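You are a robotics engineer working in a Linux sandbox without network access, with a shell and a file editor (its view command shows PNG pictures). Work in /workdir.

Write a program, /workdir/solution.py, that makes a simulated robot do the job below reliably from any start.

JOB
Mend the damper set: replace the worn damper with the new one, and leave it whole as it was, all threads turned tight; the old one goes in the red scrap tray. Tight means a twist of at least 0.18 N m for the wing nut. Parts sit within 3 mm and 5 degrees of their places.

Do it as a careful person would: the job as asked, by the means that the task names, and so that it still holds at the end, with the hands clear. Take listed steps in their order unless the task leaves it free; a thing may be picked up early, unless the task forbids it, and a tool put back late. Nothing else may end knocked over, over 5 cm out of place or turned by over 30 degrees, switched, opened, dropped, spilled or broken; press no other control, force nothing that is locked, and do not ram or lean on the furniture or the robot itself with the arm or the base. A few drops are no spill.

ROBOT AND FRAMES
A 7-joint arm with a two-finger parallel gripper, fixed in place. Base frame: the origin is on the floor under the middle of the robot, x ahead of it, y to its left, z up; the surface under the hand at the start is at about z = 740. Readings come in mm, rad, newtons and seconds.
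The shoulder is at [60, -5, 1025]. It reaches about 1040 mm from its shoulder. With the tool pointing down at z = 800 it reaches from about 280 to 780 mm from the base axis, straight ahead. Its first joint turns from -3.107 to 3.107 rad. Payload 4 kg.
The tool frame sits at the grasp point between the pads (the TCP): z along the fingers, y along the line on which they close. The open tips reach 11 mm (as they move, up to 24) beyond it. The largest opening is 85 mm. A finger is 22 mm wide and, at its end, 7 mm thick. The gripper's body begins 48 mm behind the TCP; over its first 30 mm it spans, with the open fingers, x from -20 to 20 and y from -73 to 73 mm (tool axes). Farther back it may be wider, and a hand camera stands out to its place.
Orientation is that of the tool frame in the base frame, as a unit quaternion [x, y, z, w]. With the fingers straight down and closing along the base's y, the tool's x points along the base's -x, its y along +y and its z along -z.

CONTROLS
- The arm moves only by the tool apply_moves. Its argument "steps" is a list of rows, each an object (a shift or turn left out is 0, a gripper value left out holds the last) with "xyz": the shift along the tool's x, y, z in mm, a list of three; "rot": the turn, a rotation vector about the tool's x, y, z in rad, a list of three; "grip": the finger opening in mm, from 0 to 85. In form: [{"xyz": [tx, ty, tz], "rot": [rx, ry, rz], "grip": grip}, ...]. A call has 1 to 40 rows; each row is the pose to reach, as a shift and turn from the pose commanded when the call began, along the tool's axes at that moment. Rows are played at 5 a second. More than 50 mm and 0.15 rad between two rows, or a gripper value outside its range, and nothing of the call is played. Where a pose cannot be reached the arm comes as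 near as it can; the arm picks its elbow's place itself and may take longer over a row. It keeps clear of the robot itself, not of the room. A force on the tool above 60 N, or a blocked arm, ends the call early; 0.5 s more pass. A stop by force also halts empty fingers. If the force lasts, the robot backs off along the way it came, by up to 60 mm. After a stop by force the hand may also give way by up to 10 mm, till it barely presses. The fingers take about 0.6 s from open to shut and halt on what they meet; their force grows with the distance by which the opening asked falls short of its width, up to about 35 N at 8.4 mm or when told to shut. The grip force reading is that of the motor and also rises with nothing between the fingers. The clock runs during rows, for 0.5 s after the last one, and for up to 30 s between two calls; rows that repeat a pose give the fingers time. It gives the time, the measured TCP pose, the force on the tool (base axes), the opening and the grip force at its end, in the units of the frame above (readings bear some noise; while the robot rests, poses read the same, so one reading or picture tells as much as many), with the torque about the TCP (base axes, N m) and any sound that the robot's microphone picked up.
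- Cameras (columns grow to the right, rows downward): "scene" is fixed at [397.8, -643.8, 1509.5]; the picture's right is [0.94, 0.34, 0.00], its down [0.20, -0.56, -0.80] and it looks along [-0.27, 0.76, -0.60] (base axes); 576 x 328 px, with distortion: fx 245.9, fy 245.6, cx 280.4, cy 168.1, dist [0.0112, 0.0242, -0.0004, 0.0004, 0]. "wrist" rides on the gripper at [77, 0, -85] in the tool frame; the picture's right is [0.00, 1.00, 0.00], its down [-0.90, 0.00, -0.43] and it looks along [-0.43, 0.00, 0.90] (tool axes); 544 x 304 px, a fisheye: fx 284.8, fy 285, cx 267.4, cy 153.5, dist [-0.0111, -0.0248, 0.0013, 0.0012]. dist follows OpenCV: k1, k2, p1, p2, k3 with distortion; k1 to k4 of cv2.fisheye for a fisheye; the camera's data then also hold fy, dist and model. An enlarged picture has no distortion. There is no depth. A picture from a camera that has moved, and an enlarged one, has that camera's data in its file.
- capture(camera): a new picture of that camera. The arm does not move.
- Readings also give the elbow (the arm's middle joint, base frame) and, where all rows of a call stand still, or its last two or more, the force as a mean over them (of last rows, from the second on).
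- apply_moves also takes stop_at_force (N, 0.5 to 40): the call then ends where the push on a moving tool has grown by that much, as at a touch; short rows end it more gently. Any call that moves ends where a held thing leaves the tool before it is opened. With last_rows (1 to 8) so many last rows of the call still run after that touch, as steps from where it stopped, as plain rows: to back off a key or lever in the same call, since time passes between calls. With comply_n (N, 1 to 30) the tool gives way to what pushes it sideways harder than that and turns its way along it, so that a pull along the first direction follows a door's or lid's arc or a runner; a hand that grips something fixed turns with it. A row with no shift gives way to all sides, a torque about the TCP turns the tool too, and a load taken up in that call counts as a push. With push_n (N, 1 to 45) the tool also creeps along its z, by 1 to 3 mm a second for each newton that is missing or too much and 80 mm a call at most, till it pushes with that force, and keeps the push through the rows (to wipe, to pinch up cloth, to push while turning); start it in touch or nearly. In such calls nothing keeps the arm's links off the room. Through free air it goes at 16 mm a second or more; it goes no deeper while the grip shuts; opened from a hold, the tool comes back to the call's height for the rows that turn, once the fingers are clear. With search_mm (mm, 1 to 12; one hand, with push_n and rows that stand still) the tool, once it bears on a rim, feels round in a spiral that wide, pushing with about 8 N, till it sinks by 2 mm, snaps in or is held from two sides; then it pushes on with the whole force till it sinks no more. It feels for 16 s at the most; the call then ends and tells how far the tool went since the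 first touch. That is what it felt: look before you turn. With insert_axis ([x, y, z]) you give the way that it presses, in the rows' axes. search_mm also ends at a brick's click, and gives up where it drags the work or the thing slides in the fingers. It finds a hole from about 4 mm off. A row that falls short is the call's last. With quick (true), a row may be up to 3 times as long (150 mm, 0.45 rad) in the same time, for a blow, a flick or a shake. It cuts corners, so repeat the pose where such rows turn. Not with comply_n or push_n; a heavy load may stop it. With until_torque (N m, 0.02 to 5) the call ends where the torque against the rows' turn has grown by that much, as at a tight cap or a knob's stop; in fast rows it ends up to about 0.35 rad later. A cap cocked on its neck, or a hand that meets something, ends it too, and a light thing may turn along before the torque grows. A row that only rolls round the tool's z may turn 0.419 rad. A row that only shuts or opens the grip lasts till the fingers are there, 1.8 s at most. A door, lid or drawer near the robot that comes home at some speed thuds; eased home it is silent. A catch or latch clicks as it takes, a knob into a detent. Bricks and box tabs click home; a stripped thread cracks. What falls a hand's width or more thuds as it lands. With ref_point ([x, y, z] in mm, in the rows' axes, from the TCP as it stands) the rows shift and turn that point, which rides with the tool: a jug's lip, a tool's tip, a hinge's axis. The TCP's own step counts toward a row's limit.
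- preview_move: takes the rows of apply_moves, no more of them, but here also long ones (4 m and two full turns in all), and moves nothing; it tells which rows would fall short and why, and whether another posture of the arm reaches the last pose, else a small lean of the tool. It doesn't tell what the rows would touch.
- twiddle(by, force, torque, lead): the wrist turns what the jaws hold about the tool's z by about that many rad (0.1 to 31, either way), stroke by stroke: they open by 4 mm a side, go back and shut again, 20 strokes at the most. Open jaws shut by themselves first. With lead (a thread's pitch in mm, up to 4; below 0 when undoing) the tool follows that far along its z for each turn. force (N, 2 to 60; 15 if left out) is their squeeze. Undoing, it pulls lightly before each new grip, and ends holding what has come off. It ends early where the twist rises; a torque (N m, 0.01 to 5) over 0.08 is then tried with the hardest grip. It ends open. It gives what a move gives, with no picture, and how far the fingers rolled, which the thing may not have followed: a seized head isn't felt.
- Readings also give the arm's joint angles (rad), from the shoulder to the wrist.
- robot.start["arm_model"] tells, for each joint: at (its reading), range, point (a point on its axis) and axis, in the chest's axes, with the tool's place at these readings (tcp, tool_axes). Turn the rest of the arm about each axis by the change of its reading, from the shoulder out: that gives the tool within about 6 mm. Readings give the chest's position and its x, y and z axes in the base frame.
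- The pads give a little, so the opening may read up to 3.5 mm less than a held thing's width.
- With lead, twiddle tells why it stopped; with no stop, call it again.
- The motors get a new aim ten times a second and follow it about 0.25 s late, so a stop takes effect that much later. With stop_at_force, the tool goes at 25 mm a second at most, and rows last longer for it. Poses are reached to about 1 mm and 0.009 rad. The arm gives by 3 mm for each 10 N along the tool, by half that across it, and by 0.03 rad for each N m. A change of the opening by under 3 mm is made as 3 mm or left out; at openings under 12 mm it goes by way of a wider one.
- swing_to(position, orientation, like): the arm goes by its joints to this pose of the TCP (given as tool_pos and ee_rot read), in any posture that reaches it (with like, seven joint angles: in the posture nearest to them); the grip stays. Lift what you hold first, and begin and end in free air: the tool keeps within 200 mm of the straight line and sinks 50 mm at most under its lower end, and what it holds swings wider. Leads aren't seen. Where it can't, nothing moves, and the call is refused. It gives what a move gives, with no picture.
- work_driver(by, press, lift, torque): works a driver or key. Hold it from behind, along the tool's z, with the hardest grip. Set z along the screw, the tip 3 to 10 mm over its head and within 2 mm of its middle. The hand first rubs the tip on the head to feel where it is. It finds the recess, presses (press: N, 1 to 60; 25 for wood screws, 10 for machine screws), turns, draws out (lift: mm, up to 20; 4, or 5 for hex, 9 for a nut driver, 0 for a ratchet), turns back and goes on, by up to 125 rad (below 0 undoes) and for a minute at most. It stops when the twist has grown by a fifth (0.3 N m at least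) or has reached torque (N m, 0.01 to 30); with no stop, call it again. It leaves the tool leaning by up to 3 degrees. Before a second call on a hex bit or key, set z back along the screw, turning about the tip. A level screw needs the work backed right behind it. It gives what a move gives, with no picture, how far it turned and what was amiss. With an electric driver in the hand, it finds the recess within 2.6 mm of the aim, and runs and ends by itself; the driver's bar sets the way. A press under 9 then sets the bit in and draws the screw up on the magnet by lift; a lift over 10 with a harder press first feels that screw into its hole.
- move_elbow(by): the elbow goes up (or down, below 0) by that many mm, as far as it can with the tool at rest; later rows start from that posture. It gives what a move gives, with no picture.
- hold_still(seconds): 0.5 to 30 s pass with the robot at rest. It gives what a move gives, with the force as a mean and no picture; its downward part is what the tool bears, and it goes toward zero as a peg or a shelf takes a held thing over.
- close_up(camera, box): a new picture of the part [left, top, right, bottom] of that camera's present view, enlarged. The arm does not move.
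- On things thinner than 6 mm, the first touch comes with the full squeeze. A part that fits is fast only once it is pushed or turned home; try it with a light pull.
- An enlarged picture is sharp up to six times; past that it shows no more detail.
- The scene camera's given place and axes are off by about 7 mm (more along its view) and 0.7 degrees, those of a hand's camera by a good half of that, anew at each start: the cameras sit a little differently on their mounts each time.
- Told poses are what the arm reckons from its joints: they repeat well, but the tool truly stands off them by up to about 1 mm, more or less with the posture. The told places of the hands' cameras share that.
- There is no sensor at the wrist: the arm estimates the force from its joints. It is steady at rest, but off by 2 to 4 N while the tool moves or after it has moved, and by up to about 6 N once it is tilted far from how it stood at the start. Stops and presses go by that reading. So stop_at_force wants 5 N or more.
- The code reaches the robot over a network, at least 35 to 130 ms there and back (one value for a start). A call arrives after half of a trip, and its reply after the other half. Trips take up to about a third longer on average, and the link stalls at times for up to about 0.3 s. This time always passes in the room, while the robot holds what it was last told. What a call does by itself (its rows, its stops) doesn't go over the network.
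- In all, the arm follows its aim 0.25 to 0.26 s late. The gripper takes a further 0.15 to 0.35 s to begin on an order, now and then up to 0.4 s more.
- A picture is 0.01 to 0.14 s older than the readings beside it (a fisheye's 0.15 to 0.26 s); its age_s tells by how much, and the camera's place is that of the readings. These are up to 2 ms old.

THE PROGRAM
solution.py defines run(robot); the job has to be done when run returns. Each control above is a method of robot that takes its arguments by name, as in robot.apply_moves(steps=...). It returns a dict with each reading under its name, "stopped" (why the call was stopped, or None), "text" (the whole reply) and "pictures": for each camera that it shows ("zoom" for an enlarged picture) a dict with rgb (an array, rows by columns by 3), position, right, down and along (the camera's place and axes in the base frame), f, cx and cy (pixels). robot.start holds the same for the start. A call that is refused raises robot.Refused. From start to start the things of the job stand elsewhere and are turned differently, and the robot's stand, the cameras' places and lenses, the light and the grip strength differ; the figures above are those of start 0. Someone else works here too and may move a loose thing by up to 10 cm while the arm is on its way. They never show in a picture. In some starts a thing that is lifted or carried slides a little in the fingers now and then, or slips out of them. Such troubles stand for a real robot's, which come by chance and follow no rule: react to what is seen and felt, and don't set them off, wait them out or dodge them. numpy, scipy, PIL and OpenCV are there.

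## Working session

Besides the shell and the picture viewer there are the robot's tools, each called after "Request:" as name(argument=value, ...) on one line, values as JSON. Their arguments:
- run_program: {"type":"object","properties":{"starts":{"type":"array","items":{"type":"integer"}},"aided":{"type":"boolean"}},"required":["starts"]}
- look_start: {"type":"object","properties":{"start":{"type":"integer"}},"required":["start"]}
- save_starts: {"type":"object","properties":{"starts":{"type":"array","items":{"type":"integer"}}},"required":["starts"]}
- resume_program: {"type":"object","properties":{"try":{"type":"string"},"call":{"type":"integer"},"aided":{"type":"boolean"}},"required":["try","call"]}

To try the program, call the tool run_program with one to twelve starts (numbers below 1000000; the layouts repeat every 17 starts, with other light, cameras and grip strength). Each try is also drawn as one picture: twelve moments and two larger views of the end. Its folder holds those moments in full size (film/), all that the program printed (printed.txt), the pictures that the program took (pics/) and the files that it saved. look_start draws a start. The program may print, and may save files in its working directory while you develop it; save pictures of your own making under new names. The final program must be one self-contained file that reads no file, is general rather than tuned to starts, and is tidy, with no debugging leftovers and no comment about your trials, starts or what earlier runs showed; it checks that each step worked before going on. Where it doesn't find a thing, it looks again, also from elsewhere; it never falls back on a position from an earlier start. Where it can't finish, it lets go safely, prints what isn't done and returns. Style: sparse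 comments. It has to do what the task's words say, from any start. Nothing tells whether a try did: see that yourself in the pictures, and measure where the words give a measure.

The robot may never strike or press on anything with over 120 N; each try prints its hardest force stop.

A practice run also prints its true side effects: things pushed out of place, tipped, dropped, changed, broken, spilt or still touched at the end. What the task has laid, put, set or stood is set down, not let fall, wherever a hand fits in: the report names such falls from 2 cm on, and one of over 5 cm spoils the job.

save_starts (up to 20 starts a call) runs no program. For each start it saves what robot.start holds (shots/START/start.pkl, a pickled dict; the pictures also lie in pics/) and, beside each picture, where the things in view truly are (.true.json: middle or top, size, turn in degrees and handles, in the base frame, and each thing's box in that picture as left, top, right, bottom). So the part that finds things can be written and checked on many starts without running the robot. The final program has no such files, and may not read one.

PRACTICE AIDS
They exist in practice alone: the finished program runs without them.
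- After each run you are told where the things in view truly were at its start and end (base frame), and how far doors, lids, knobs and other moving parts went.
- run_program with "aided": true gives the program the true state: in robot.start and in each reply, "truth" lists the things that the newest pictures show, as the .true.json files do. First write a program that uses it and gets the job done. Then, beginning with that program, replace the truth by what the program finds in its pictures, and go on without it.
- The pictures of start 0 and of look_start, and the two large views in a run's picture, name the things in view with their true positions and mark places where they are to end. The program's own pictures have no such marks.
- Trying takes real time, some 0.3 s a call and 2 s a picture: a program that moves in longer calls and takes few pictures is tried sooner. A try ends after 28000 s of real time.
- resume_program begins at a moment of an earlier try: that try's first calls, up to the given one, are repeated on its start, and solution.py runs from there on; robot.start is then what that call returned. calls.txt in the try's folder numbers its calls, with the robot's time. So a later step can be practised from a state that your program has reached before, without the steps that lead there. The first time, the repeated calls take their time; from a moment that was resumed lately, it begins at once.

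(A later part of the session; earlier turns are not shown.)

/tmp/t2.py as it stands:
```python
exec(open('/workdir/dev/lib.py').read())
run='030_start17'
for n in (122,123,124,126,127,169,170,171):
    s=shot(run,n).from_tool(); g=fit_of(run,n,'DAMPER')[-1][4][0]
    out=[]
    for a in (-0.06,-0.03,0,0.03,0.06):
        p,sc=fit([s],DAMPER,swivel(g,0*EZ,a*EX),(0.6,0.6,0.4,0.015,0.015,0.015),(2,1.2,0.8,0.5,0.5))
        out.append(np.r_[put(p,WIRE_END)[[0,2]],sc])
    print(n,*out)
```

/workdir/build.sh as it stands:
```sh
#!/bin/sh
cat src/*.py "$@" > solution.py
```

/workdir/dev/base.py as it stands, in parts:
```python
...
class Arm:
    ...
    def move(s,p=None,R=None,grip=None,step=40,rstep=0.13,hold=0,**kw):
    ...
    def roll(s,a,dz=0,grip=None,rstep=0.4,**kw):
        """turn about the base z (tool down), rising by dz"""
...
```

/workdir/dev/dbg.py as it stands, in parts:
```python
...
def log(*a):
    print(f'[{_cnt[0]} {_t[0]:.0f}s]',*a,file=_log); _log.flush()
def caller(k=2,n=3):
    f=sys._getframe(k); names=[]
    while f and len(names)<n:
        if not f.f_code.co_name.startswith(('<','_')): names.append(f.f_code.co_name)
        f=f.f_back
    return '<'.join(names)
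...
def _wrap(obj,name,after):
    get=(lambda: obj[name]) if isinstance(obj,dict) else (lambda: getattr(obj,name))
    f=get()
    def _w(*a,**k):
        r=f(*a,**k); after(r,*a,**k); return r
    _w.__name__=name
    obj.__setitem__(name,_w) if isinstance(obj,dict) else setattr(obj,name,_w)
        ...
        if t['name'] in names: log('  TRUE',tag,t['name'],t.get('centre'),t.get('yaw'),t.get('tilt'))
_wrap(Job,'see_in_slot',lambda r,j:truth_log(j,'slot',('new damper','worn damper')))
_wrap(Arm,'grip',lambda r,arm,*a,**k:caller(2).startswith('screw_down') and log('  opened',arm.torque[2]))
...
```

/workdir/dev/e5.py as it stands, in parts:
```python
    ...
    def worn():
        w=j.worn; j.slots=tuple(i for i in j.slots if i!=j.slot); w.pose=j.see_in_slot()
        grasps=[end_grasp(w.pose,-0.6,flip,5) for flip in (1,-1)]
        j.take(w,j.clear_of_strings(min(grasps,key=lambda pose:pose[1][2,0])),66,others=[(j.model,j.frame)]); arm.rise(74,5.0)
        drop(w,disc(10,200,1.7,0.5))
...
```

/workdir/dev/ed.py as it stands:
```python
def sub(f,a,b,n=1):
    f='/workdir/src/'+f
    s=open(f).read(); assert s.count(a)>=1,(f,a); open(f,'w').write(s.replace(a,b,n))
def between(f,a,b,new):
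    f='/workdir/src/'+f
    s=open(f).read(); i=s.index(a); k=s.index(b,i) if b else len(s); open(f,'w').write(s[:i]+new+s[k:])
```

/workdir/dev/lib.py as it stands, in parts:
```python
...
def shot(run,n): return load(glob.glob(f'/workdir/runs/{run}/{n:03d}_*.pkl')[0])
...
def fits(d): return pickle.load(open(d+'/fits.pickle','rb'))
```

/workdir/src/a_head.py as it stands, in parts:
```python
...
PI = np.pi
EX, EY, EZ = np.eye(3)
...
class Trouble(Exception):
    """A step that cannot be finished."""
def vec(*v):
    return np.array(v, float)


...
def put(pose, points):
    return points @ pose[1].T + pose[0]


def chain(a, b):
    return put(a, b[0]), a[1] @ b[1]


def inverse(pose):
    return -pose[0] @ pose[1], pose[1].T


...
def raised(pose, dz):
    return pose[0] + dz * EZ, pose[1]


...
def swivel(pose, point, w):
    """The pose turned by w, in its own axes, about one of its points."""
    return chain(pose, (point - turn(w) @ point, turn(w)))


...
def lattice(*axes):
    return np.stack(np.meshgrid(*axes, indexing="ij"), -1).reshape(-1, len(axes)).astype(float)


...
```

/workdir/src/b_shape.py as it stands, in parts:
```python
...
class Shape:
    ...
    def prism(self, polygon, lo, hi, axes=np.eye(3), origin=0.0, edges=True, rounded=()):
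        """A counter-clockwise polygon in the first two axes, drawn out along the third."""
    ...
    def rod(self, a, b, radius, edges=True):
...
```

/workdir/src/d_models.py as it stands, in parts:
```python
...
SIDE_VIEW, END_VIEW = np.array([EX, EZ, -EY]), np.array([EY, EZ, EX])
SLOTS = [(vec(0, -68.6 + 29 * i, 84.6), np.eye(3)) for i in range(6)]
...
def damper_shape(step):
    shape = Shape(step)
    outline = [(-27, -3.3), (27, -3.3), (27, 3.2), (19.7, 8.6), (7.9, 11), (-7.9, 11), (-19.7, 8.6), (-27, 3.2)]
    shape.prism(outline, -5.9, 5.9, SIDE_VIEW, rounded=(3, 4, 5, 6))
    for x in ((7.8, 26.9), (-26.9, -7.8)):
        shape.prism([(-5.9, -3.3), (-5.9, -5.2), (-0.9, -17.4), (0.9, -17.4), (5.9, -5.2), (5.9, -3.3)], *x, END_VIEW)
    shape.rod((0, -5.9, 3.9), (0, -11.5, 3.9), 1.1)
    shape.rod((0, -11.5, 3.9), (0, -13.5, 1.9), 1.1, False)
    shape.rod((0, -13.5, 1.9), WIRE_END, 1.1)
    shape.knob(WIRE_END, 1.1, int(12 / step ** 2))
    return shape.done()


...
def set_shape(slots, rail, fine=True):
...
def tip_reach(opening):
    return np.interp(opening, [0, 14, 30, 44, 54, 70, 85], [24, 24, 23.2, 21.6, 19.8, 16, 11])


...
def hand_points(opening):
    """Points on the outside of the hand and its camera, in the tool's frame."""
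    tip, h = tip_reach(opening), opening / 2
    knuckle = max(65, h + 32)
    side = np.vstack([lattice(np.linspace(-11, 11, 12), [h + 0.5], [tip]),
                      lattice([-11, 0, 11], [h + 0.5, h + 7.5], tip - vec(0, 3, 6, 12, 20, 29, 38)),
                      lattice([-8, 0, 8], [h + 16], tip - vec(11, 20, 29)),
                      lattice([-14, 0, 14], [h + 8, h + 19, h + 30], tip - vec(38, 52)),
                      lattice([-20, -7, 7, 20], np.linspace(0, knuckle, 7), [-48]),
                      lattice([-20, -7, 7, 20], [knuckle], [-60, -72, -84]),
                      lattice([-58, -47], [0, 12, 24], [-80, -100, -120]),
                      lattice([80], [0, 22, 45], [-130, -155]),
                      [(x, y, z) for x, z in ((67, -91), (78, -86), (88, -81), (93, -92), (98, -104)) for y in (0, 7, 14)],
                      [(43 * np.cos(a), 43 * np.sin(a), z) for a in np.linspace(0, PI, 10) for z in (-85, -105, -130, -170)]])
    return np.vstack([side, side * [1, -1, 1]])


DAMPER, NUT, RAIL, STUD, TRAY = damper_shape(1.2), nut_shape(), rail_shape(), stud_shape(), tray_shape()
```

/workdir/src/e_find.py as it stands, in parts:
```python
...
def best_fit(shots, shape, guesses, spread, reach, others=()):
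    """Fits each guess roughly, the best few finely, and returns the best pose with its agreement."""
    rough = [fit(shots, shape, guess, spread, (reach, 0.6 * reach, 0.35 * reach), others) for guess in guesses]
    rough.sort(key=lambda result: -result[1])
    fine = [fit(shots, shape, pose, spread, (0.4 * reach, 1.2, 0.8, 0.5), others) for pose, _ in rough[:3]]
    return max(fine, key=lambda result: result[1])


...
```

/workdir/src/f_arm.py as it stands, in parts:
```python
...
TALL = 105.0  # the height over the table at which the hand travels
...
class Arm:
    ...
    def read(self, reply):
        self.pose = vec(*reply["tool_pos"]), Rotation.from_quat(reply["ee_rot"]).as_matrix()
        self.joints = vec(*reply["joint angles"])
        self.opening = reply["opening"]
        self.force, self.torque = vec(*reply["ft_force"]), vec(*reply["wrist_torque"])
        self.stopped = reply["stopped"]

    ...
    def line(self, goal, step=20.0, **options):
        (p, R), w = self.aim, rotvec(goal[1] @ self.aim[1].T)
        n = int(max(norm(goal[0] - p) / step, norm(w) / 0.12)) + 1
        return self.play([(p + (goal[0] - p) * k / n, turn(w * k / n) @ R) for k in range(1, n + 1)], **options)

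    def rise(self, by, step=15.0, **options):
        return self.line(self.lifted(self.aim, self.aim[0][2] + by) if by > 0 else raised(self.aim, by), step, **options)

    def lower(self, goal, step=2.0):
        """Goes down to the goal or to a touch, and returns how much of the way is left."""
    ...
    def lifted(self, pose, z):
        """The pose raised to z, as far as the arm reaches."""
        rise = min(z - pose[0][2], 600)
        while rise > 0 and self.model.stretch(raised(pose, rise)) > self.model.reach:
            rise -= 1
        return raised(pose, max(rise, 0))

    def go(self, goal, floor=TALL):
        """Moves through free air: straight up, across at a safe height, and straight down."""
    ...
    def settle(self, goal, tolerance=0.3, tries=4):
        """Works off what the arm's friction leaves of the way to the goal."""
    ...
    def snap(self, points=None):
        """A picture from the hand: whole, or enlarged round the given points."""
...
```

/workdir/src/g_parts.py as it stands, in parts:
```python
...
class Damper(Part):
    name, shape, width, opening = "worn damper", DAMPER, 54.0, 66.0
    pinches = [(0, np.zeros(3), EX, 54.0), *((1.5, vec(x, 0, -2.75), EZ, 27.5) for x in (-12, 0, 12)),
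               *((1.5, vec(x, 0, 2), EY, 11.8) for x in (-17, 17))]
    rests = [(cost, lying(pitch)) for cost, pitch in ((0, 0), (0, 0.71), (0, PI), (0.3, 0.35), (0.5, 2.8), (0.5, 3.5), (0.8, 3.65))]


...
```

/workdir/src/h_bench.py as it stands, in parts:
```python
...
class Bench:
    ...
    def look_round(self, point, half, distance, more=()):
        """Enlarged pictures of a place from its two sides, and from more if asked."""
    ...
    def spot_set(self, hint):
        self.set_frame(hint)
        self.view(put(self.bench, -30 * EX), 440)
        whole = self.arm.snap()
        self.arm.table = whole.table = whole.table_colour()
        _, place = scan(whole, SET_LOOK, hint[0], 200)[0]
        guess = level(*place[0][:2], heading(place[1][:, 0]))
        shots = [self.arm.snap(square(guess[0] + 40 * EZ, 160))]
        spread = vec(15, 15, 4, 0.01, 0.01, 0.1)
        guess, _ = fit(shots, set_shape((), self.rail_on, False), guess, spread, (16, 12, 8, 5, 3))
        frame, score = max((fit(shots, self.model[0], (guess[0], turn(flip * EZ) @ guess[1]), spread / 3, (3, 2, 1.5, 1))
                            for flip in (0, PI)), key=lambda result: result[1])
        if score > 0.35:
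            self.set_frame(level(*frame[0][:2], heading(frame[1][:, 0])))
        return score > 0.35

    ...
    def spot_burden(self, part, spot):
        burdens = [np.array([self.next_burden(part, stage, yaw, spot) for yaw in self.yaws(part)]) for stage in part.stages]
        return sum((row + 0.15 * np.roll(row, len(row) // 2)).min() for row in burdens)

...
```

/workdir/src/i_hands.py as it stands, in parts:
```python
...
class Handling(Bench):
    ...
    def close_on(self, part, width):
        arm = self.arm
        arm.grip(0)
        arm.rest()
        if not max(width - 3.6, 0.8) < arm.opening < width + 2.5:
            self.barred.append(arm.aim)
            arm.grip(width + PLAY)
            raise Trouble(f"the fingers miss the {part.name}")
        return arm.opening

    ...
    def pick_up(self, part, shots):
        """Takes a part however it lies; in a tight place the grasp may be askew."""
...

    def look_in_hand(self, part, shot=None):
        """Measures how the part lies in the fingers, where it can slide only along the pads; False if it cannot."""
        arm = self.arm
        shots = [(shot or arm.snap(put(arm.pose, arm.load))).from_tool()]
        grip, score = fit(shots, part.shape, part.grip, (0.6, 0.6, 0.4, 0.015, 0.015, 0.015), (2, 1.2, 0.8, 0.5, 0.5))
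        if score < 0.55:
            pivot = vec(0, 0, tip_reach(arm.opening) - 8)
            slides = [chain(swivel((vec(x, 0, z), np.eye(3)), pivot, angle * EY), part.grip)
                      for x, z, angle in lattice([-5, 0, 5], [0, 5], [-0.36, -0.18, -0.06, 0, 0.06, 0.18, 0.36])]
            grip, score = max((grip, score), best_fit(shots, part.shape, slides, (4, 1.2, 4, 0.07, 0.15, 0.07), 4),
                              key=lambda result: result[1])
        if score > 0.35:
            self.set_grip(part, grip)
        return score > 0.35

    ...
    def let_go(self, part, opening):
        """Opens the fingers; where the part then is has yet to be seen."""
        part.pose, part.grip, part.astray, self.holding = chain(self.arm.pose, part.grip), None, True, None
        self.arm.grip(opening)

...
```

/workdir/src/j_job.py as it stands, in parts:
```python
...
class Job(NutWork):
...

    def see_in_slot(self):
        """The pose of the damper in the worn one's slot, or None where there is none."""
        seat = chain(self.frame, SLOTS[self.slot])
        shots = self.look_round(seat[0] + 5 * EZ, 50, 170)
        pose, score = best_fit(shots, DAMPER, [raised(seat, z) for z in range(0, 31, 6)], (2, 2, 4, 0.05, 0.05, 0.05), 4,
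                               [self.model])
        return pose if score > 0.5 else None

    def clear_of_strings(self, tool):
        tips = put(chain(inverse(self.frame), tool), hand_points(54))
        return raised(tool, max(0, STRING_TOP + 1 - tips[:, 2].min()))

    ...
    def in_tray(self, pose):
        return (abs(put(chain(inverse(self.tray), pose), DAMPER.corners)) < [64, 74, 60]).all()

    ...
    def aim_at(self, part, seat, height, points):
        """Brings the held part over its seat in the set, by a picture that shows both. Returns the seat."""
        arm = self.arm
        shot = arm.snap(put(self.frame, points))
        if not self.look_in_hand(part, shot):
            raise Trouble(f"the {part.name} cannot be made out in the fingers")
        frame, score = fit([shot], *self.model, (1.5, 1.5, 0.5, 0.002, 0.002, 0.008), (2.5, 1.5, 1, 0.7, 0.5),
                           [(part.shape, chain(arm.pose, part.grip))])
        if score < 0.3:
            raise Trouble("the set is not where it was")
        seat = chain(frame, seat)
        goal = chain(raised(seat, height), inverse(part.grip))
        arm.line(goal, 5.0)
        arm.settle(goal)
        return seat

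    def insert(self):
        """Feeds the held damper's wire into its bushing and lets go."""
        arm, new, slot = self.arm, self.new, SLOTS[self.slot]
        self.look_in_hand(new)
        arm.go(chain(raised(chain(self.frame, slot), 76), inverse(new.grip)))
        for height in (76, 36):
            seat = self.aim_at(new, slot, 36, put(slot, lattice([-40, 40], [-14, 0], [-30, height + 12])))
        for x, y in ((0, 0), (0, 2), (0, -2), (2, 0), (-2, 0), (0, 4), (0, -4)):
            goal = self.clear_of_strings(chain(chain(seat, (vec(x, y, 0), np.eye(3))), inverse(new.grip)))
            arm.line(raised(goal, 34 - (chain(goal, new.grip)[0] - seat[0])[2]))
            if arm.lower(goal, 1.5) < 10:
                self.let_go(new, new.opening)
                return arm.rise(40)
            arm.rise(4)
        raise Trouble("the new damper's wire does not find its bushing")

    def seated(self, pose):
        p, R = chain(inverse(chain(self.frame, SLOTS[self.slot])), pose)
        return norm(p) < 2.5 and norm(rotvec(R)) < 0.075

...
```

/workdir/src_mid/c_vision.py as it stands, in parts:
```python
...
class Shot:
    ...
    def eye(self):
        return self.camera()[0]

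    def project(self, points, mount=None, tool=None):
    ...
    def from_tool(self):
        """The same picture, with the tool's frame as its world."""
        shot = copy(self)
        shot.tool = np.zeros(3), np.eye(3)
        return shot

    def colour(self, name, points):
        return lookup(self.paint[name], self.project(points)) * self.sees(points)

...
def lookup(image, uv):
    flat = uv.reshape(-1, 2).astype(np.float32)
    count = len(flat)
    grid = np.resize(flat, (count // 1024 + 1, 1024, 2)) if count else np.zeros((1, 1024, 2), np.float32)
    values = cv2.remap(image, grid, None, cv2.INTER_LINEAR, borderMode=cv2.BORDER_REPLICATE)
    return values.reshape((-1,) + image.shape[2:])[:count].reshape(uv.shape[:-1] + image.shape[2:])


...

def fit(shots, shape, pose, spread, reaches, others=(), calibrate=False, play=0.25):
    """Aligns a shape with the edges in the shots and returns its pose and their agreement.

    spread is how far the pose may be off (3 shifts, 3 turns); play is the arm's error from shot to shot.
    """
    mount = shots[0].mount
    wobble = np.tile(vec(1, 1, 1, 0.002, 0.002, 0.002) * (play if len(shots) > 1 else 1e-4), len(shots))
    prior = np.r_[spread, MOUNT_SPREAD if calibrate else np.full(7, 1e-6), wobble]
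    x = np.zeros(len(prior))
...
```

```bash
cd /workdir && cat > /tmp/e.py <<'EOF'
exec(open('/workdir/dev/ed.py').read())
between('d_models.py','    outline = [(-27','    shape.rod((0, -11.5','''    outline = [(-27, -3.4), (27, -3.4), (27, 3.5), (19.7, 8.9), (7.9, 11.2), (-7.9, 11.2), (-19.7, 8.9), (-27, 3.5)]
    shape.prism(outline, -5.7, 5.7, SIDE_VIEW, rounded=(3, 4, 5, 6))
    for x in ((7.9, 26.9), (-26.9, -7.9)):
        shape.prism([(-5.7, -3.4), (-5.7, -5.4), (-0.9, -17.4), (0.9, -17.4), (5.7, -5.4), (5.7, -3.4)], *x, END_VIEW)
    shape.rod((0, -5.7, 3.9), (0, -11.5, 3.9), 1.1)
''')
sub('g_parts.py','vec(x, 0, -2.75), EZ, 27.5)','vec(x, 0, -3.1), EZ, 28.0)')
sub('g_parts.py','EY, 11.8)','EY, 11.4)')
EOF
python /tmp/e.py; python /tmp/t2.py; cat > /tmp/t.py <<'EOF'
exec(open('/workdir/dev/lib.py').read())
for d in sorted(glob.glob('/workdir/runs/030_*')+glob.glob('/workdir/runs/027_*')+glob.glob('/workdir/runs/026_*')):
    run=os.path.basename(d)
    F=fits(d); frame=[f for f in F if f[1].startswith('calibrate')]
    if not frame: continue
    frame=frame[-1][4][0]
    for f in F:
        if 'see_in_slot' in f[1]:
            S=[shot(run,n) for n,_ in f[3]]; p=f[4][0]
            slot=int(round((put(inverse(frame),p[0])[1]+68.6)/29)); seat=chain(frame,SLOTS[slot]); M=set_shape(tuple(i for i in range(6) if i!=slot),False),frame
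            pose,score=best_fit(S, DAMPER, [raised(seat, z) for z in range(0, 31, 6)], (2, 2, 4, 0.05, 0.05, 0.05), 4,[M])
            pts=put(pose,lattice(np.arange(-24,25,4),[-3,0,3],[6]))
            L=np.vstack([lookup(s.logs-s.table,s.project(pts)) for s in S])
            print(run,f[1][17:25],round(f[4][1],2),round(score,2),(pose[0]-seat[0]).round(1),'gold',np.mean([s.colour('gold',pts) for s in S]).round(2),np.median(L,0),np.percentile(L[:,2],[20,80]))
EOF
python /tmp/t.py; dev/show.sh 030_start19 50 170 | grep -v 'lower \|opened\|TRUE\|look_in_hand\|SAVED' | head -120
```

```text
122 [34.08 56.02  0.81] [32.55 57.3   0.97] [32.15 57.63  0.96] [31.88 57.83  0.99] [31.79 57.85  1.  ]
123 [37.36 52.76  0.78] [35.83 54.25  0.77] [32.84 56.95  0.9 ] [32.62 57.13  0.93] [32.08 57.59  0.93]
124 [37.94 52.18  0.69] [36.83 53.28  0.68] [35.87 54.22  0.69] [32.69 57.12  0.81] [32.61 57.14  0.8 ]
126 [35.6  54.31  0.96] [35.28 54.63  0.99] [35.09 54.79  0.99] [35.01 54.83  0.99] [33.92 55.76  0.86]
127 [35.73 54.21  0.94] [35.25 54.69  0.96] [34.98 54.93  0.99] [34.89 54.97  0.99] [33.51 56.14  0.86]
169 [32.27 57.29  0.96] [31.94 57.57  0.99] [31.74 57.71  0.99] [31.67 57.73  0.99] [30.41 58.63  0.86]
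170 [32.86 56.64  0.92] [32.36 57.08  0.91] [31.93 57.42  0.93] [31.83 57.44  0.92] [30.27 58.62  0.8 ]
171 [33.58 56.04  0.71] [32.46 57.02  0.78] [32.11 57.28  0.79] [32.01 57.32  0.77] [29.24 59.4   0.69]
026_start0 worn_out 0.67 0.7 [ 0.1 -0.2  0.4] gold 0.0 [ 0.4  -0.08 -0.02] [-0.22  0.06]
026_start0 new_in<a 0.8 0.83 [-0.1 -0.2  0.4] gold 0.02 [ 0.25  0.02 -1.02] [-1.14 -0.6 ]
026_start11 worn_out 0.69 0.7 [ 0.1 -0.3  0.7] gold 0.0 [ 0.4  -0.09 -0.14] [-0.35 -0.06]
026_start11 new_in<a 0.82 0.79 [ 0.2 -0.2  0.6] gold 0.01 [ 0.25  0.   -1.18] [-1.33 -0.86]
026_start2 worn_out 0.72 0.76 [-0.  -0.3  0.3] gold 0.0 [ 0.39 -0.07  0.19] [0.01 0.26]
026_start2 new_in<a 0.83 0.86 [-0.1  0.   0.1] gold 0.01 [ 0.25  0.03 -0.91] [-1.06 -0.42]
027_start1 worn_out 0.68 0.7 [-0.2 -0.   0.2] gold 0.0 [ 0.4  -0.08 -0.12] [-0.29 -0.02]
027_start1 new_in<a 0.81 0.89 [0.1 0.1 0.1] gold 0.0 [ 0.25  0.01 -0.98] [-1.16 -0.61]
027_start3 worn_out 0.66 0.72 [-0.  -0.3  0.5] gold 0.0 [ 0.39 -0.08 -0.08] [-0.24 -0.01]
027_start3 new_in<a 0.78 0.82 [-0.3 -0.3  0.2] gold 0.01 [ 0.25  0.01 -1.02] [-1.19 -0.42]
027_start5 worn_out 0.74 0.71 [-0.2 -0.5  0.3] gold 0.0 [ 0.4  -0.08 -0.07] [-0.25  0.05]
027_start5 new_in<a 0.78 0.7 [-0.2 -0.7 -0.1] gold 0.0 [ 0.26 -0.   -0.96] [-1.36 -0.5 ]
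027_start6 worn_out 0.67 0.7 [-0.4  0.2  0.4] gold 0.0 [ 0.4  -0.08  0.07] [-0.1   0.15]
027_start6 new_in<a 0.83 0.83 [-0.2  0.2 -0.3] gold 0.01 [ 0.26 -0.03 -1.1 ] [-1.23 -0.57]
027_start7 worn_out 0.7 0.72 [ 0.1 -0.1  0.3] gold 0.0 [ 0.39 -0.09 -0.21] [-0.36 -0.12]
027_start7 new_in<a 0.92 0.94 [-0.2  0.3  0.2] gold 0.01 [ 0.25 -0.01 -1.19] [-1.35 -0.87]
027_start8 worn_out 0.69 0.73 [-0.1 -0.3  0.6] gold 0.0 [ 0.4  -0.09 -0.03] [-0.22  0.03]
027_start8 new_in<a 0.82 0.85 [-0.1 -0.1  0.4] gold 0.0 [ 0.26  0.   -0.97] [-1.18 -0.28]
030_start17 worn_out 0.71 0.73 [-0.3  0.1 -0.2] gold 0.0 [ 0.4  -0.09 -0.03] [-0.24  0.03]
030_start17 new_in<a 0.56 0.54 [-0.1 -0.2 17.9] gold 0.38 [ 0.36 -0.17 -0.12] [-0.39  0.35]
030_start17 new_in<a 0.5 0.54 [ 0.4 -0.1 18.6] gold 0.38 [ 0.36 -0.19  0.01] [-0.28  0.27]
030_start17 new_in<a 0.83 0.83 [-0.  -0.   0.1] gold 0.01 [ 0.25  0.02 -1.08] [-1.31 -0.72]
030_start19 worn_out 0.73 0.77 [-0.  -0.1  0.2] gold 0.0 [ 0.4  -0.11 -0.2 ] [-0.36 -0.07]
030_start19 new_in<a 0.85 0.85 [-0.3 -0.2 -0. ] gold 0.03 [ 0.25 -0.02 -1.09] [-1.27 -0.57]
[53 80s] STEP ready_damper []
[69 105s] fit best:spy_felts<find<lay_ready DAMPER [18, 19] 0.64 [703.9 -15.1 757. ] up[0. 1. 0.01] hd170
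[74 112s] found new damper [703.9 -15.1 757. ] up[0. 1. 0.01] hd170
[77 118s] spot new damper [469. 251. 740.] [-210. 90. 0.]
[83 137s] fit reach_for<take<pick_up DAMPER [22] 0.61 [703.4 -16.1 756.9] up[-0. 1. 0.01] hd170 d [-0.4 -1. -0. ] [-0.1 -0.4 -0.2]
[87 143s] hold take<pick_up<lay_ready new damper 56.3 tool z [ 0.17 0.2 -0.97]
[90 145s] way new damper [468.9 269.7 752.6] up[ 0. 0.76 -0.65] hd-169 tool z [ 0.23 -0.44 -0.87]
[101 164s] let go new damper [468.2 269.6 753.9] up[ 0. 0.76 -0.65] hd-169
[115 185s] fit best:spy_felts<find<lay_ready DAMPER [26, 27] 0.76 [468.3 269.4 754.3] up[ 0. 0.75 -0.66] hd-169
[118 190s] found new damper [468.3 269.4 754.3] up[ 0. 0.75 -0.66] hd-169
[123 199s] fit reach_for<take<pick_up DAMPER [29] 0.8 [469.3 268. 753.9] up[-0. 0.74 -0.67] hd-169 d [ 1. -1.4 -0.3] [-0.5 -0.3 -0.1]
[129 206s] hold take<pick_up<lay_ready new damper 53.9 tool z [-0.16 0.73 -0.67]
[132 208s] way new damper [467.4 256.8 752.4] up[ 0. -0.8 -0.6] hd34 tool z [-0.42 0.66 -0.62]
[144 234s] let go new damper [467.6 256.2 754.1] up[-0. -0.8 -0.6] hd34
[157 256s] SWING go<view<view p [ 438.2 257.5 1014.3] err [ 0.36 0.71 -0.23] [-0.06 -0.17 -0.25] g 85.3 q [ 0.81 0.19 0.02 1.85 0.4 0.84 -1.03] 
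[167 272s] fit best:spy_felts<find<lay_ready DAMPER [33, 34] 0.63 [470.4 250.4 747.3] up[-0. -1. 0.01] hd34
[170 278s] found new damper [470.4 250.4 747.3] up[-0. -1. 0.01] hd34
[170 278s] STEP nut_off [0]
[178 291s] fit best:see_nut<nut_off NUT [36, 37] 0.97 [679.6 52.7 857. ] up[-0. 0. 1.] hd90
[181 298s] spot wing nut [499. 11. 740.] [-180. -150. 0.]
[186 305s] fit reach_for<reach_nut<nut_off NUT [39] 0.96 [679.9 52.5 857. ] up[-0. 0. 1.] hd90 d [ 0.4 -0.1 -0.1] [-0.1 -0. -0.1]
[270 445s] hold unscrew<nut_off wing nut 12.8 tool z [ 0. 0. -1.]
[277 452s] way wing nut [499.5 10.7 740. ] up[0. 0. 1.] hd90 tool z [-0. 0.02 -1. ]
[288 469s] let go wing nut [499.4 10.5 741.7] up[-0. 0. 1.] hd90
[290 471s] STEP nut_off [1]
[300 486s] fit best:see_nut<nut_off NUT [42, 43] 0.95 [679.5 268.4 856.7] up[-0. 0. 1.] hd90
[304 494s] spot wing nut [469. 431. 740.] [-210. 270. 0.]
[310 503s] fit reach_for<reach_nut<nut_off NUT [45] 0.98 [679.6 268.2 856.7] up[-0. 0. 1.] hd90 d [ 0.1 -0.2 -0. ] [-0. -0. -0.1]
[388 643s] hold unscrew<nut_off wing nut 12.8 tool z [ 0. -0. -1.]
[395 650s] way wing nut [469.5 430.7 740. ] up[0. 0. 1.] hd124 tool z [-0.01 0.02 -1. ]
[407 667s] let go wing nut [469.4 430. 742. ] up[0. 0. 1.] hd124
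[409 669s] STEP rail_off []
[416 681s] spot rail [ 469. -169. 740.] [-210. -330. 0.]
[422 691s] fit reach_for<take<rail_off RAIL [49] 0.74 [679.4 160.6 841.3] up[-0. 0. 1.] hd0 d [-0.1 -0.1 -0. ] [-0. -0. 0.1]
[428 698s] hold take<rail_off rail 18.0 tool z [ 0. -0. -1.]
[431 701s] way rail [ 469.5 -169.3 740. ] up[0. 0. 1.] hd-180 tool z [-0. 0.01 -1. ]
[444 722s] let go rail [ 469.3 -169.9 742.1] up[0. 0.01 1. ] hd-180
[446 724s] STEP worn_out []
[464 751s] fit best:see_in_slot<worn_out DAMPER [54, 55] 0.73 [679.5 149.9 826. ] up[ 0. -0.02 1. ] hd-0
[470 757s] fit reach_for<take<draw_out DAMPER [56] 0.66 [679.9 149.3 826.1] up[0. 0. 1.] hd0 d [ 0.4 -0.5 0.1] [ 1. -0.1 0.5]
[476 764s] hold take<draw_out<worn_out worn damper 53.9 tool z [-0.01 0.55 -0.84]
[479 769s] way worn damper [600.4 401.6 761.1] up[ 0. -0.87 0.49] hd79 tool z [ 0.45 -0.09 -0.89]
[488 786s] let go worn damper [601.1 402.4 755.7] up[ 0. -0.88 0.48] hd78
[499 796s] STEP new_in []
[508 811s] fit best:spy_felts<find<lay_ready DAMPER [62, 63] 0.65 [470.3 250.7 747. ] up[ 0. -1. 0.] hd34
[511 816s] found new damper [470.3 250.7 747. ] up[ 0. -1. 0.] hd34
[517 825s] fit reach_for<take<fetch DAMPER [65] 0.85 [469.8 251.3 747.1] up[ 0. -1. 0.] hd34 d [-0.6 0.6 0.1] [-0.1 -0. -0.1]
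[522 832s] hold take<fetch<new_in new damper 53.9 tool z [ 0.49 -0.73 -0.48]
[530 842s] fit aim_at<insert<new_in SET [67] 0.55 [679.9 160.6 741.5] up[0. 0. 1.] hd0 d [ 0.4 -0.1 0.2] [ 0.2 -0.1 0.2]
[535 848s] fit aim_at<insert<new_in SET [68] 0.61 [679.8 160.4 741.6] up[0. 0. 1.] hd0 d [ 0.3 -0.3 0.3] [ 0.2 -0.1 0.2]
[539 855s] let go new damper [679.6 148.8 829.4] up[0. 0. 1.] hd0
[548 868s] fit best:see_in_slot<new_in DAMPER [69, 70] 0.85 [679.2 149.8 825.6] up[ 0. -0.01 1. ] hd-0
[548 868s] seated True [-0.28 -0.2 -0.29] [-0.01 -0. -0. ]
[548 868s] STEP rail_back []
[556 882s] fit best:glance<find<lay_ready RAIL [71, 72] 1.0 [ 468.8 -169.3 740.7] up[-0. -0. 1.] hd-180
[556 882s] found rail [ 468.8 -169.3 740.7] up[-0. -0. 1.] hd-180
[561 888s] fit reach_for<take<fetch RAIL [73] 0.77 [ 469. -169.3 740.7] up[-0. -0.01 1. ] hd-180 d [ 0.3 0. -0. ] [ 0.2 0. -0.1]
[567 894s] hold take<fetch<rail_back rail 18.0 tool z [ 0. 0. -1.]
[576 906s] fit aim_at<rail_back SET [75] 0.51 [679.2 160.4 741.4] up[-0. 0. 1.] hd0 d [-0.3 -0.3 0.1] [0. 0. 0.]
[583 912s] fit aim_at<rail_back SET [76] 0.47 [679.1 160.4 741.4] up[-0. 0. 1.] hd0 d [-0.3 -0.3 0.1] [0. 0. 0.]
[592 924s] let go rail [679.6 160.6 840.6] up[0. 0.01 1. ] hd-0
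[602 936s] fit best:rail_seated<rail_back RAIL [77, 78] 0.77 [679.9 160.5 840.6] up[0. 0. 1.] hd0
[602 936s] rail seated True
[602 936s] STEP nut_on [0]
[611 950s] fit best:glance<find<lay_ready NUT [79, 80] 0.45 [499.7 10.6 741. ] up[-0. -0. 1.] hd78
[644 988s] likely [499. 13. 751.] 0.68 [501.4 13. 747. ] up[-0.15 0.01 0.99] hd-112
[659 1018s] fit best:any_fit<locate<find NUT [91, 92, 93] 0.77 [499.6 10.4 740.9] up[-0. -0. 1.] hd66
[659 1018s] fit best:any_fit<locate<find NUT [91, 92, 93] 0.77 [499.6 10.4 740.9] up[-0. -0. 1.] hd66
[659 1018s] LOCATED wing nut [499.6 10.4 740.9] up[-0. -0. 1.] hd66
[659 1018s] found wing nut [499.6 10.4 740.9] up[-0. -0. 1.] hd66
[664 1033s] fit reach_for<take<fetch NUT [94] 0.9 [499.5 10.2 740.9] up[-0. 0. 1.] hd65 d [-0.1 -0.2 -0. ] [ 0.1 0.1 -0.2]
[670 1040s] hold take<fetch<nut_on wing nut 13.9 tool z [ 0. 0.01 -1. ]
[680 1051s] fit start_nut<nut_on STUD [95] 1.0 [679.4 52.7 863.1] up[-0. 0. 1.] hd0 d [-0.2 0.1 0. ] [ 0. 0. -0.]
[692 1066s] let go wing nut [680.1 52.1 861.4] up[-0.01 0. 1. ] hd-85
[759 1193s] fit best:see_nut<nut_on NUT [96, 97] 0.92 [679.5 52.6 856.3] up[-0. -0. 1.] hd40
[759 1193s] STEP nut_on [1]
[767 1207s] fit best:glance<find<lay_ready NUT [98, 99] 0.0 [469.5 430.7 740. ] up[0. 0. 1.] hd124
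[800 1248s] likely [467. 513. 755.] 0.67 [472.5 510.7 749.8] up[-0.91 -0.06 0.41] hd116
[812 1272s] fit best:any_fit<locate<find NUT [110, 111, 112] 0.79 [467.4 513.6 740.7] up[-0. -0. 1.] hd-66
[812 1272s] fit best:any_fit<locate<find NUT [110, 111, 112] 0.79 [467.4 513.6 740.6] up[0. 0. 1.] hd114
[812 1272s] LOCATED wing nut [467.4 513.6 740.7] up[-0. -0. 1.] hd-66
[812 1272s] found wing nut [467.4 513.6 740.7] up[-0. -0. 1.] hd-66
[818 1291s] fit reach_for<take<fetch NUT [113] 0.96 [467.6 514. 740.6] up[ 0. -0. 1.] hd-66 d [ 0.2 0.4 -0. ] [-0.1 -0.1 0.1]
[824 1298s] hold take<fetch<nut_on wing nut 13.9 tool z [ 0. -0. -1.]
[833 1311s] fit start_nut<nut_on STUD [114] 1.0 [679.2 268.6 863.4] up[-0. 0. 1.] hd0 d [-0.3 0.1 0. ] [-0. 0. -0.]
[843 1327s] let go wing nut [679.7 268.3 861.2] up[-0. -0.01 1. ] hd-67
[910 1459s] fit best:see_nut<nut_on NUT [115, 116] 0.89 [679.5 268.3 856.4] up[-0. 0. 1.] hd71
[910 1459s] STEP <lambda> []
```

```bash
cd /workdir && cat > /tmp/e.py <<'EOF'
exec(open('/workdir/dev/ed.py').read())
sub('d_models.py','"""Points on the outside of the hand and its camera, in the tool\'s frame."""','"""Points on the outside of the hand, its camera and the wrist, in the tool\'s frame."""')
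sub('d_models.py','''    side = np.vstack([lattice(np.linspace(-11''','''    rings = (43, -85), (43, -105), (43, -130), (43, -170), (43, -220), (65, -270), (72, -310), (65, -350), (30, -380)
    side = np.vstack([lattice(np.linspace(-11''')
sub('d_models.py','[(43 * np.cos(a), 43 * np.sin(a), z) for a in np.linspace(0, PI, 10) for z in (-85, -105, -130, -170)]','[(r * np.cos(a), r * np.sin(a), z) for a in np.linspace(0, PI, 10) for r, z in rings]')
sub('h_bench.py','''        return sum((row + 0.15 * np.roll(row, len(row) // 2)).min() for row in burdens)''','''        return sum((row + 0.15 * np.roll(row, len(row) // 2)).min() + 0.3 * row.mean() for row in burdens)''')
sub('i_hands.py','< arm.opening < width + 2.5:','< arm.opening < 1.03 * width + 2:')
between('i_hands.py','    def look_in_hand','        if score > 0.35:\n            self.set_grip','''    def look_in_hand(self, part, shot=None):
        """Measures how the part lies in the fingers, where it may have slid or turned; False if it cannot be seen."""
        arm = self.arm
        shots = [(shot or arm.snap(put(arm.pose, arm.load))).from_tool()]
        grip, score = fit(shots, part.shape, part.grip, (0.6, 0.6, 0.4, 0.015, 0.015, 0.015), (2, 1.2, 0.8, 0.5, 0.5))
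        if score < 0.7:
            pivot = vec(0, 0, tip_reach(arm.opening) - 8)
            moves = np.vstack([lattice([-5, 0, 5], [0], [0, 5], [0], [-0.36, -0.18, -0.06, 0, 0.06, 0.18, 0.36], [0]),
                               np.outer([-0.45, -0.3, -0.15, 0.15, 0.3, 0.45], np.eye(6)[5])])
            slides = [chain(swivel((move[:3], np.eye(3)), pivot, move[3:]), part.grip) for move in moves]
            slid, better = best_fit(shots, part.shape, slides, (4, 1.2, 4, 0.07, 0.15, 0.07), 4)
            if better > score + 0.05:
                grip, score = slid, better
''')
between('j_job.py','    def see_in_slot','    def clear_of_strings','''    def see_in_slot(self):
        """The pose of the damper in the worn one's slot, or None where only wood and strings show there."""
        seat = chain(self.frame, SLOTS[self.slot])
        shots = self.look_round(seat[0] + 5 * EZ, 50, 170)
        pose, score = best_fit(shots, DAMPER, [raised(seat, z) for z in range(0, 31, 6)], (2, 2, 4, 0.05, 0.05, 0.05), 4,
                               [self.model])
        head = put(pose, lattice(np.arange(-24, 25, 4), [-3, 0, 3], [6]))
        return pose if score > 0.5 and np.mean([shot.colour("gold", head) for shot in shots]) < 0.17 else None

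''')
between('j_job.py','    def insert','    def seated','''    def insert(self):
        """Feeds the held damper's wire into its bushing and lets go."""
        arm, new, slot = self.arm, self.new, SLOTS[self.slot]
        self.look_in_hand(new)
        for x, y in ((0, 0), (0, 0), (0, 2.5), (0, -2.5), (2, 0), (-2, 0)):
            arm.go(chain(raised(chain(self.frame, slot), 76), inverse(new.grip)), 0 if arm.stopped else TALL)
            seat = self.aim_at(new, (slot[0] + [x, y, 0], slot[1]), 36, put(slot, lattice([-40, 40], [-14, 0], [-30, 88])))
            if arm.lower(self.clear_of_strings(chain(seat, inverse(new.grip))), 1.5) < 10:
                self.let_go(new, new.opening)
                return arm.rise(40)
            arm.rise(45)
        raise Trouble("the new damper's wire does not find its bushing")

''')
EOF
python /tmp/e.py; grep -n "def worn_out" -A22 src/j_job.py
```

```text
202:    def worn_out(self):
203-        worn = self.worn
204-        self.slots = tuple(i for i in self.slots if i != self.slot)
205-        shot, pose = self.find_tray(), self.see_in_slot()
206-        if pose:
207-            self.draw_out(worn, pose)
208-        elif not worn.pose:
209-            raise Trouble("the worn damper cannot be made out")
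210-        else:
211-            shots = self.find(worn)
212-            with suppress(*[Trouble] * bool(self.in_tray(worn.pose))):
213-                self.pick_up(worn, shots)
214-        if self.holding:
215-            self.lay(worn, self.tray[0] + TRAY_FLOOR * EZ, [shot])
216-        if self.find_tray().colour("red", put(worn.pose, DAMPER.body[:100])).mean() > 0.6 or not self.in_tray(worn.pose):
217-            worn.astray = True
218-            self.find(worn)
219-            if not self.in_tray(worn.pose):
220-                raise Trouble("the worn damper is not in the tray")
221-
222-    def aim_at(self, part, seat, height, points):
223-        """Brings the held part over its seat in the set, by a picture that shows both. Returns the seat."""
224-        arm = self.arm
```

```bash
cd /workdir && cat > /tmp/e.py <<'EOF'
exec(open('/workdir/dev/ed.py').read())
between('j_job.py','    def insert','    def seated','''    def insert(self):
        """Feeds the held damper's wire into its bushing and lets go."""
        arm, new, slot = self.arm, self.new, SLOTS[self.slot]
        self.look_in_hand(new)
        arm.go(chain(raised(chain(self.frame, slot), 76), inverse(new.grip)))
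        for x, y in ((0, 0), (0, 0), (0, 2.5), (0, -2.5), (2, 0), (-2, 0)):
            seat = self.aim_at(new, (slot[0] + [x, y, 0], slot[1]), 36, put(slot, lattice([-40, 40], [-14, 0], [-30, 88])))
            if arm.lower(self.clear_of_strings(chain(seat, inverse(new.grip))), 1.5) < 10:
                self.let_go(new, new.opening)
                return arm.rise(40)
            arm.rise(45)
        raise Trouble("the new damper's wire does not find its bushing")

''')
sub('j_job.py','''        arm.line(goal, 5.0)
        arm.settle(goal)
        return seat''','''        arm.line(arm.lifted(goal, arm.aim[0][2]), 5.0)
        arm.line(goal, 5.0)
        arm.settle(goal)
        return seat''')
sub('j_job.py','''            with suppress(*[Trouble] * bool(self.in_tray(worn.pose))):
                self.pick_up(worn, shots)
''','''            try:
                self.pick_up(worn, shots)
            except Trouble:
                if self.holding or not self.in_tray(worn.pose):
                    raise
''')
EOF
python /tmp/e.py; cat >> dev/dbg.py <<'EOF'
_wrap(Shot,'colour',lambda r,s,name,p:caller(2).startswith(('worn_out','see_in_slot')) and log('  colour',name,round(float(r.mean()),2)))
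EOF
./build.sh dev/dbg.py
```

```text
(no output)
```

Request:
run_program(starts=[23,27,31,33,21,26], aided=true)

```text
start 23: the program ran to its end; ended at 190 s after 126 calls; force stops 0; side effects: none; picture: runs/031_start23/film.png
truly, at the start (base frame, mm): damper middle [381.0, -580.0, 802.0], turned 180.0 degrees; damper middle [352.0, -580.0, 802.0], turned 180.0 degrees; damper middle [323.0, -580.0, 802.0], turned 180.0 degrees; new damper middle [77.0, -585.0, 751.0], turned -65.0 degrees; damper middle [265.0, -580.0, 802.0], turned 180.0 degrees; damper middle [236.0, -580.0, 802.0], turned 180.0 degrees; damper rail middle [310.0, -580.0, 848.0], turned -180.0 degrees; wing nut middle [418.0, -580.0, 865.0], turned -180.0 degrees; wing nut middle [202.0, -580.0, 865.0], turned -180.0 degrees; worn damper middle [294.0, -580.0, 802.0], turned 180.0 degrees; red scrap tray top [581.0, -560.0, 744.0], turned 28.0 degrees
truly, at the end (base frame, mm): damper middle [381.0, -580.0, 802.0], turned 180.0 degrees; damper middle [352.0, -580.0, 802.0], turned 180.0 degrees; damper middle [323.0, -580.0, 802.0], turned 180.0 degrees; new damper middle [73.0, -588.0, 750.0], turned 25.0 degrees; damper middle [265.0, -580.0, 802.0], turned 180.0 degrees; damper middle [236.0, -580.0, 802.0], turned 180.0 degrees; damper rail middle [310.0, -580.0, 848.0], turned -180.0 degrees; wing nut middle [202.0, -580.0, 865.0], turned -180.0 degrees; worn damper middle [294.0, -580.0, 802.0], turned 180.0 degrees; red scrap tray top [581.0, -560.0, 744.0], turned 28.0 degrees; key slip middle [1.0, -590.0, 757.0], turned -90.0 degrees; damper stand middle [67.0, -667.0, 766.0], turned 156.0 degrees; bass key block middle [-57.0, -562.0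, 784.0], turned -180.0 degrees; sharp key middle [-118.0, -666.0, 759.0], turned -180.0 degrees; name board middle [-60.0, -765.0, 770.0], turned -90.0 degrees; slotted rest middle [-60.0, -765.0, 749.0], turned 180.0 degrees
Stopped, since row 1 steps farther than a row can; nothing moved. Not done: laying the new damper ready, taking off the first wing nut, taking off the second wing nut, taking off the rail, putting the worn damper in the tray, putting in the new damper, putting back the rail, tightening the first wing nut, tightening the second wing nut.

start 27: the program ran to its end; ended at 1879 s after 1164 calls; force stops 0; side effects: none; picture: runs/031_start27/film.png
truly, at the start (base frame, mm): damper middle [680.0, 232.0, 802.0], turned -90.0 degrees; damper middle [680.0, 203.0, 802.0], turned -90.0 degrees; damper middle [680.0, 174.0, 802.0], turned -90.0 degrees; new damper middle [681.0, -52.0, 751.0], turned 73.0 degrees; damper middle [680.0, 116.0, 802.0], turned -90.0 degrees; damper middle [680.0, 87.0, 802.0], turned -90.0 degrees; damper rail middle [680.0, 160.0, 848.0], turned -90.0 degrees; wing nut middle [680.0, 268.0, 865.0], turned -90.0 degrees; wing nut middle [680.0, 52.0, 865.0], turned -90.0 degrees; worn damper middle [680.0, 145.0, 802.0], turned -90.0 degrees; red scrap tray top [695.0, 423.0, 744.0], turned 109.0 degrees; damper stand middle [610.0, -49.0, 766.0], turned -117.0 degrees
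truly, at the end (base frame, mm): damper middle [680.0, 232.0, 802.0], turned -90.0 degrees; damper middle [680.0, 203.0, 802.0], turned -90.0 degrees; damper middle [680.0, 174.0, 802.0], turned -90.0 degrees; new damper middle [680.0, 145.0, 802.0], turned -90.0 degrees; damper middle [680.0, 116.0, 802.0], turned -90.0 degrees; damper middle [680.0, 87.0, 802.0], turned -90.0 degrees; damper rail middle [680.0, 160.0, 848.0], turned -90.0 degrees; wing nut middle [680.0, 268.0, 865.0], turned 65.0 degrees; wing nut middle [680.0, 52.0, 865.0], turned 35.0 degrees; worn damper middle [696.0, 424.0, 755.0], turned -1.0 degrees; red scrap tray top [697.0, 423.0, 744.0], turned 109.0 degrees; scrap tray middle [697.0, 423.0, 752.0], turned -71.0 degrees; leaflet middle [929.0, 119.0, 873.0], turned -96.0 degrees; damper stand middle [610.0, -49.0, 766.0], turned -117.0 degrees
The damper set is mended.

start 31: the program ran to its end; ended at 1362 s after 841 calls; force stops 0; side effects: none; picture: runs/031_start31/film.png
truly, at the start (base frame, mm): damper middle [644.0, -247.0, 802.0], turned -135.0 degrees; damper middle [624.0, -267.0, 802.0], turned -135.0 degrees; damper middle [603.0, -288.0, 802.0], turned -135.0 degrees; new damper middle [435.0, -417.0, 751.0], turned -125.0 degrees; damper middle [562.0, -329.0, 802.0], turned -135.0 degrees; damper middle [542.0, -349.0, 802.0], turned -135.0 degrees; damper rail middle [594.0, -297.0, 848.0], turned -135.0 degrees; wing nut middle [670.0, -221.0, 865.0], turned -135.0 degrees; wing nut middle [518.0, -373.0, 865.0], turned -135.0 degrees; worn damper middle [583.0, -308.0, 802.0], turned -135.0 degrees; red scrap tray top [697.0, -44.0, 744.0], turned 61.0 degrees; damper stand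 middle [380.0, -429.0, 766.0], turned -123.0 degrees; key slip middle [382.0, -523.0, 757.0], turned -45.0 degrees; bass key block middle [322.0, -544.0, 784.0], turned -135.0 degrees
truly, at the end (base frame, mm): damper middle [644.0, -247.0, 802.0], turned -135.0 degrees; damper middle [624.0, -267.0, 802.0], turned -135.0 degrees; damper middle [603.0, -288.0, 802.0], turned -135.0 degrees; new damper middle [583.0, -308.0, 802.0], turned -135.0 degrees; damper middle [562.0, -329.0, 802.0], turned -135.0 degrees; damper middle [542.0, -349.0, 802.0], turned -135.0 degrees; damper rail middle [594.0, -298.0, 848.0], turned -135.0 degrees; wing nut middle [670.0, -221.0, 865.0], turned -171.0 degrees; wing nut middle [518.0, -373.0, 865.0], turned -23.0 degrees; worn damper middle [692.0, -41.0, 755.0], turned -104.0 degrees; red scrap tray top [696.0, -46.0, 744.0], turned 61.0 degrees; scrap tray middle [696.0, -46.0, 752.0], turned -119.0 degrees; leaflet middle [760.0, -565.0, 873.0], turned -132.0 degrees; damper stand middle [380.0, -429.0, 766.0], turned -123.0 degrees
The damper set is mended.

start 33: the program ran to its end; ended at 1348 s after 843 calls; force stops 0; side effects: none; picture: runs/031_start33/film.png
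truly, at the start (base frame, mm): damper middle [580.0, 382.0, 802.0], turned -90.0 degrees; damper middle [580.0, 353.0, 802.0], turned -90.0 degrees; damper middle [580.0, 324.0, 802.0], turned -90.0 degrees; new damper middle [465.0, 163.0, 750.0], turned -116.0 degrees; damper middle [580.0, 266.0, 802.0], turned -90.0 degrees; damper middle [580.0, 237.0, 802.0], turned -90.0 degrees; damper rail middle [580.0, 310.0, 848.0], turned -90.0 degrees; wing nut middle [580.0, 418.0, 865.0], turned -90.0 degrees; wing nut middle [580.0, 202.0, 865.0], turned -90.0 degrees; worn damper middle [580.0, 295.0, 802.0], turned -90.0 degrees; red scrap tray top [550.0, 545.0, 744.0], turned 101.0 degrees; damper stand middle [578.0, 70.0, 766.0], turned -78.0 degrees; bass key block middle [562.0, -57.0, 784.0], turned -90.0 degrees; key slip middle [590.0, 1.0, 757.0], turned 0.0 degrees
truly, at the end (base frame, mm): damper middle [580.0, 382.0, 802.0], turned -90.0 degrees; damper middle [580.0, 353.0, 802.0], turned -90.0 degrees; damper middle [580.0, 324.0, 802.0], turned -90.0 degrees; new damper middle [580.0, 295.0, 802.0], turned -90.0 degrees; damper middle [580.0, 266.0, 802.0], turned -90.0 degrees; damper middle [580.0, 237.0, 802.0], turned -90.0 degrees; damper rail middle [580.0, 311.0, 848.0], turned -90.0 degrees; wing nut middle [580.0, 418.0, 865.0], turned -101.0 degrees; wing nut middle [580.0, 202.0, 865.0], turned -116.0 degrees; worn damper middle [550.0, 540.0, 755.0], turned -22.0 degrees; red scrap tray top [552.0, 544.0, 744.0], turned 101.0 degrees; scrap tray middle [552.0, 544.0, 752.0], turned -79.0 degrees; leaflet middle [826.0, 305.0, 873.0], turned -86.0 degrees; damper stand middle [578.0, 70.0, 766.0], turned -78.0 degrees
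The damper set is mended.

start 21: the program ran to its end; ended at 1352 s after 861 calls; force stops 0; side effects: none; picture: runs/031_start21/film.png
truly, at the start (base frame, mm): damper middle [181.0, -630.0, 802.0], turned -180.0 degrees; damper middle [152.0, -630.0, 802.0], turned -180.0 degrees; damper middle [123.0, -630.0, 802.0], turned -180.0 degrees; new damper middle [-68.0, -717.0, 750.0], turned -49.0 degrees; damper middle [65.0, -630.0, 802.0], turned -180.0 degrees; damper middle [36.0, -630.0, 802.0], turned -180.0 degrees; damper rail middle [110.0, -630.0, 848.0], turned -180.0 degrees; wing nut middle [218.0, -630.0, 865.0], turned -180.0 degrees; wing nut middle [2.0, -630.0, 865.0], turned -180.0 degrees; worn damper middle [94.0, -630.0, 802.0], turned -180.0 degrees; red scrap tray top [358.0, -651.0, 744.0], turned -26.0 degrees; damper stand middle [-132.0, -542.0, 766.0], turned 157.0 degrees
truly, at the end (base frame, mm): damper middle [181.0, -630.0, 802.0], turned -180.0 degrees; damper middle [152.0, -630.0, 802.0], turned -180.0 degrees; damper middle [123.0, -630.0, 802.0], turned -180.0 degrees; new damper middle [94.0, -630.0, 802.0], turned 180.0 degrees; damper middle [65.0, -630.0, 802.0], turned -180.0 degrees; damper middle [36.0, -630.0, 802.0], turned -180.0 degrees; damper rail middle [110.0, -631.0, 848.0], turned -180.0 degrees; wing nut middle [218.0, -630.0, 865.0], turned -64.0 degrees; wing nut middle [2.0, -630.0, 865.0], turned -64.0 degrees; worn damper middle [350.0, -654.0, 755.0], turned -127.0 degrees; red scrap tray top [357.0, -652.0, 744.0], turned -26.0 degrees; scrap tray middle [357.0, -652.0, 752.0], turned 154.0 degrees; leaflet middle [51.0, -924.0, 873.0], turned -173.0 degrees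; damper stand middle [-132.0, -542.0, 766.0], turned 157.0 degrees
The damper set is mended.

start 26: the program ran to its end; ended at 1342 s after 820 calls; force stops 0; side effects: none; picture: runs/031_start26/film.png
truly, at the start (base frame, mm): damper middle [580.0, 182.0, 802.0], turned -90.0 degrees; damper middle [580.0, 153.0, 802.0], turned -90.0 degrees; damper middle [580.0, 124.0, 802.0], turned -90.0 degrees; new damper middle [642.0, -96.0, 751.0], turned -109.0 degrees; damper middle [580.0, 66.0, 802.0], turned -90.0 degrees; damper middle [580.0, 37.0, 802.0], turned -90.0 degrees; damper rail middle [580.0, 110.0, 848.0], turned -90.0 degrees; wing nut middle [580.0, 218.0, 865.0], turned -90.0 degrees; wing nut middle [580.0, 2.0, 865.0], turned -90.0 degrees; worn damper middle [580.0, 95.0, 802.0], turned -90.0 degrees; red scrap tray top [461.0, 351.0, 744.0], turned 95.0 degrees
truly, at the end (base frame, mm): damper middle [580.0, 182.0, 802.0], turned -90.0 degrees; damper middle [580.0, 153.0, 802.0], turned -90.0 degrees; damper middle [580.0, 124.0, 802.0], turned -90.0 degrees; new damper middle [580.0, 95.0, 802.0], turned -90.0 degrees; damper middle [580.0, 66.0, 802.0], turned -90.0 degrees; damper middle [580.0, 37.0, 802.0], turned -90.0 degrees; damper rail middle [580.0, 111.0, 848.0], turned -90.0 degrees; wing nut middle [580.0, 218.0, 865.0], turned -123.0 degrees; wing nut middle [580.0, 2.0, 865.0], turned 37.0 degrees; worn damper middle [470.0, 351.0, 755.0], turned -59.0 degrees; red scrap tray top [462.0, 350.0, 744.0], turned 95.0 degrees; scrap tray middle [462.0, 350.0, 752.0], turned -85.0 degrees; leaflet middle [869.0, 86.0, 873.0], turned -93.0 degrees; damper stand middle [502.0, -118.0, 766.0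], turned -80.0 degrees
The damper set is mended.
```

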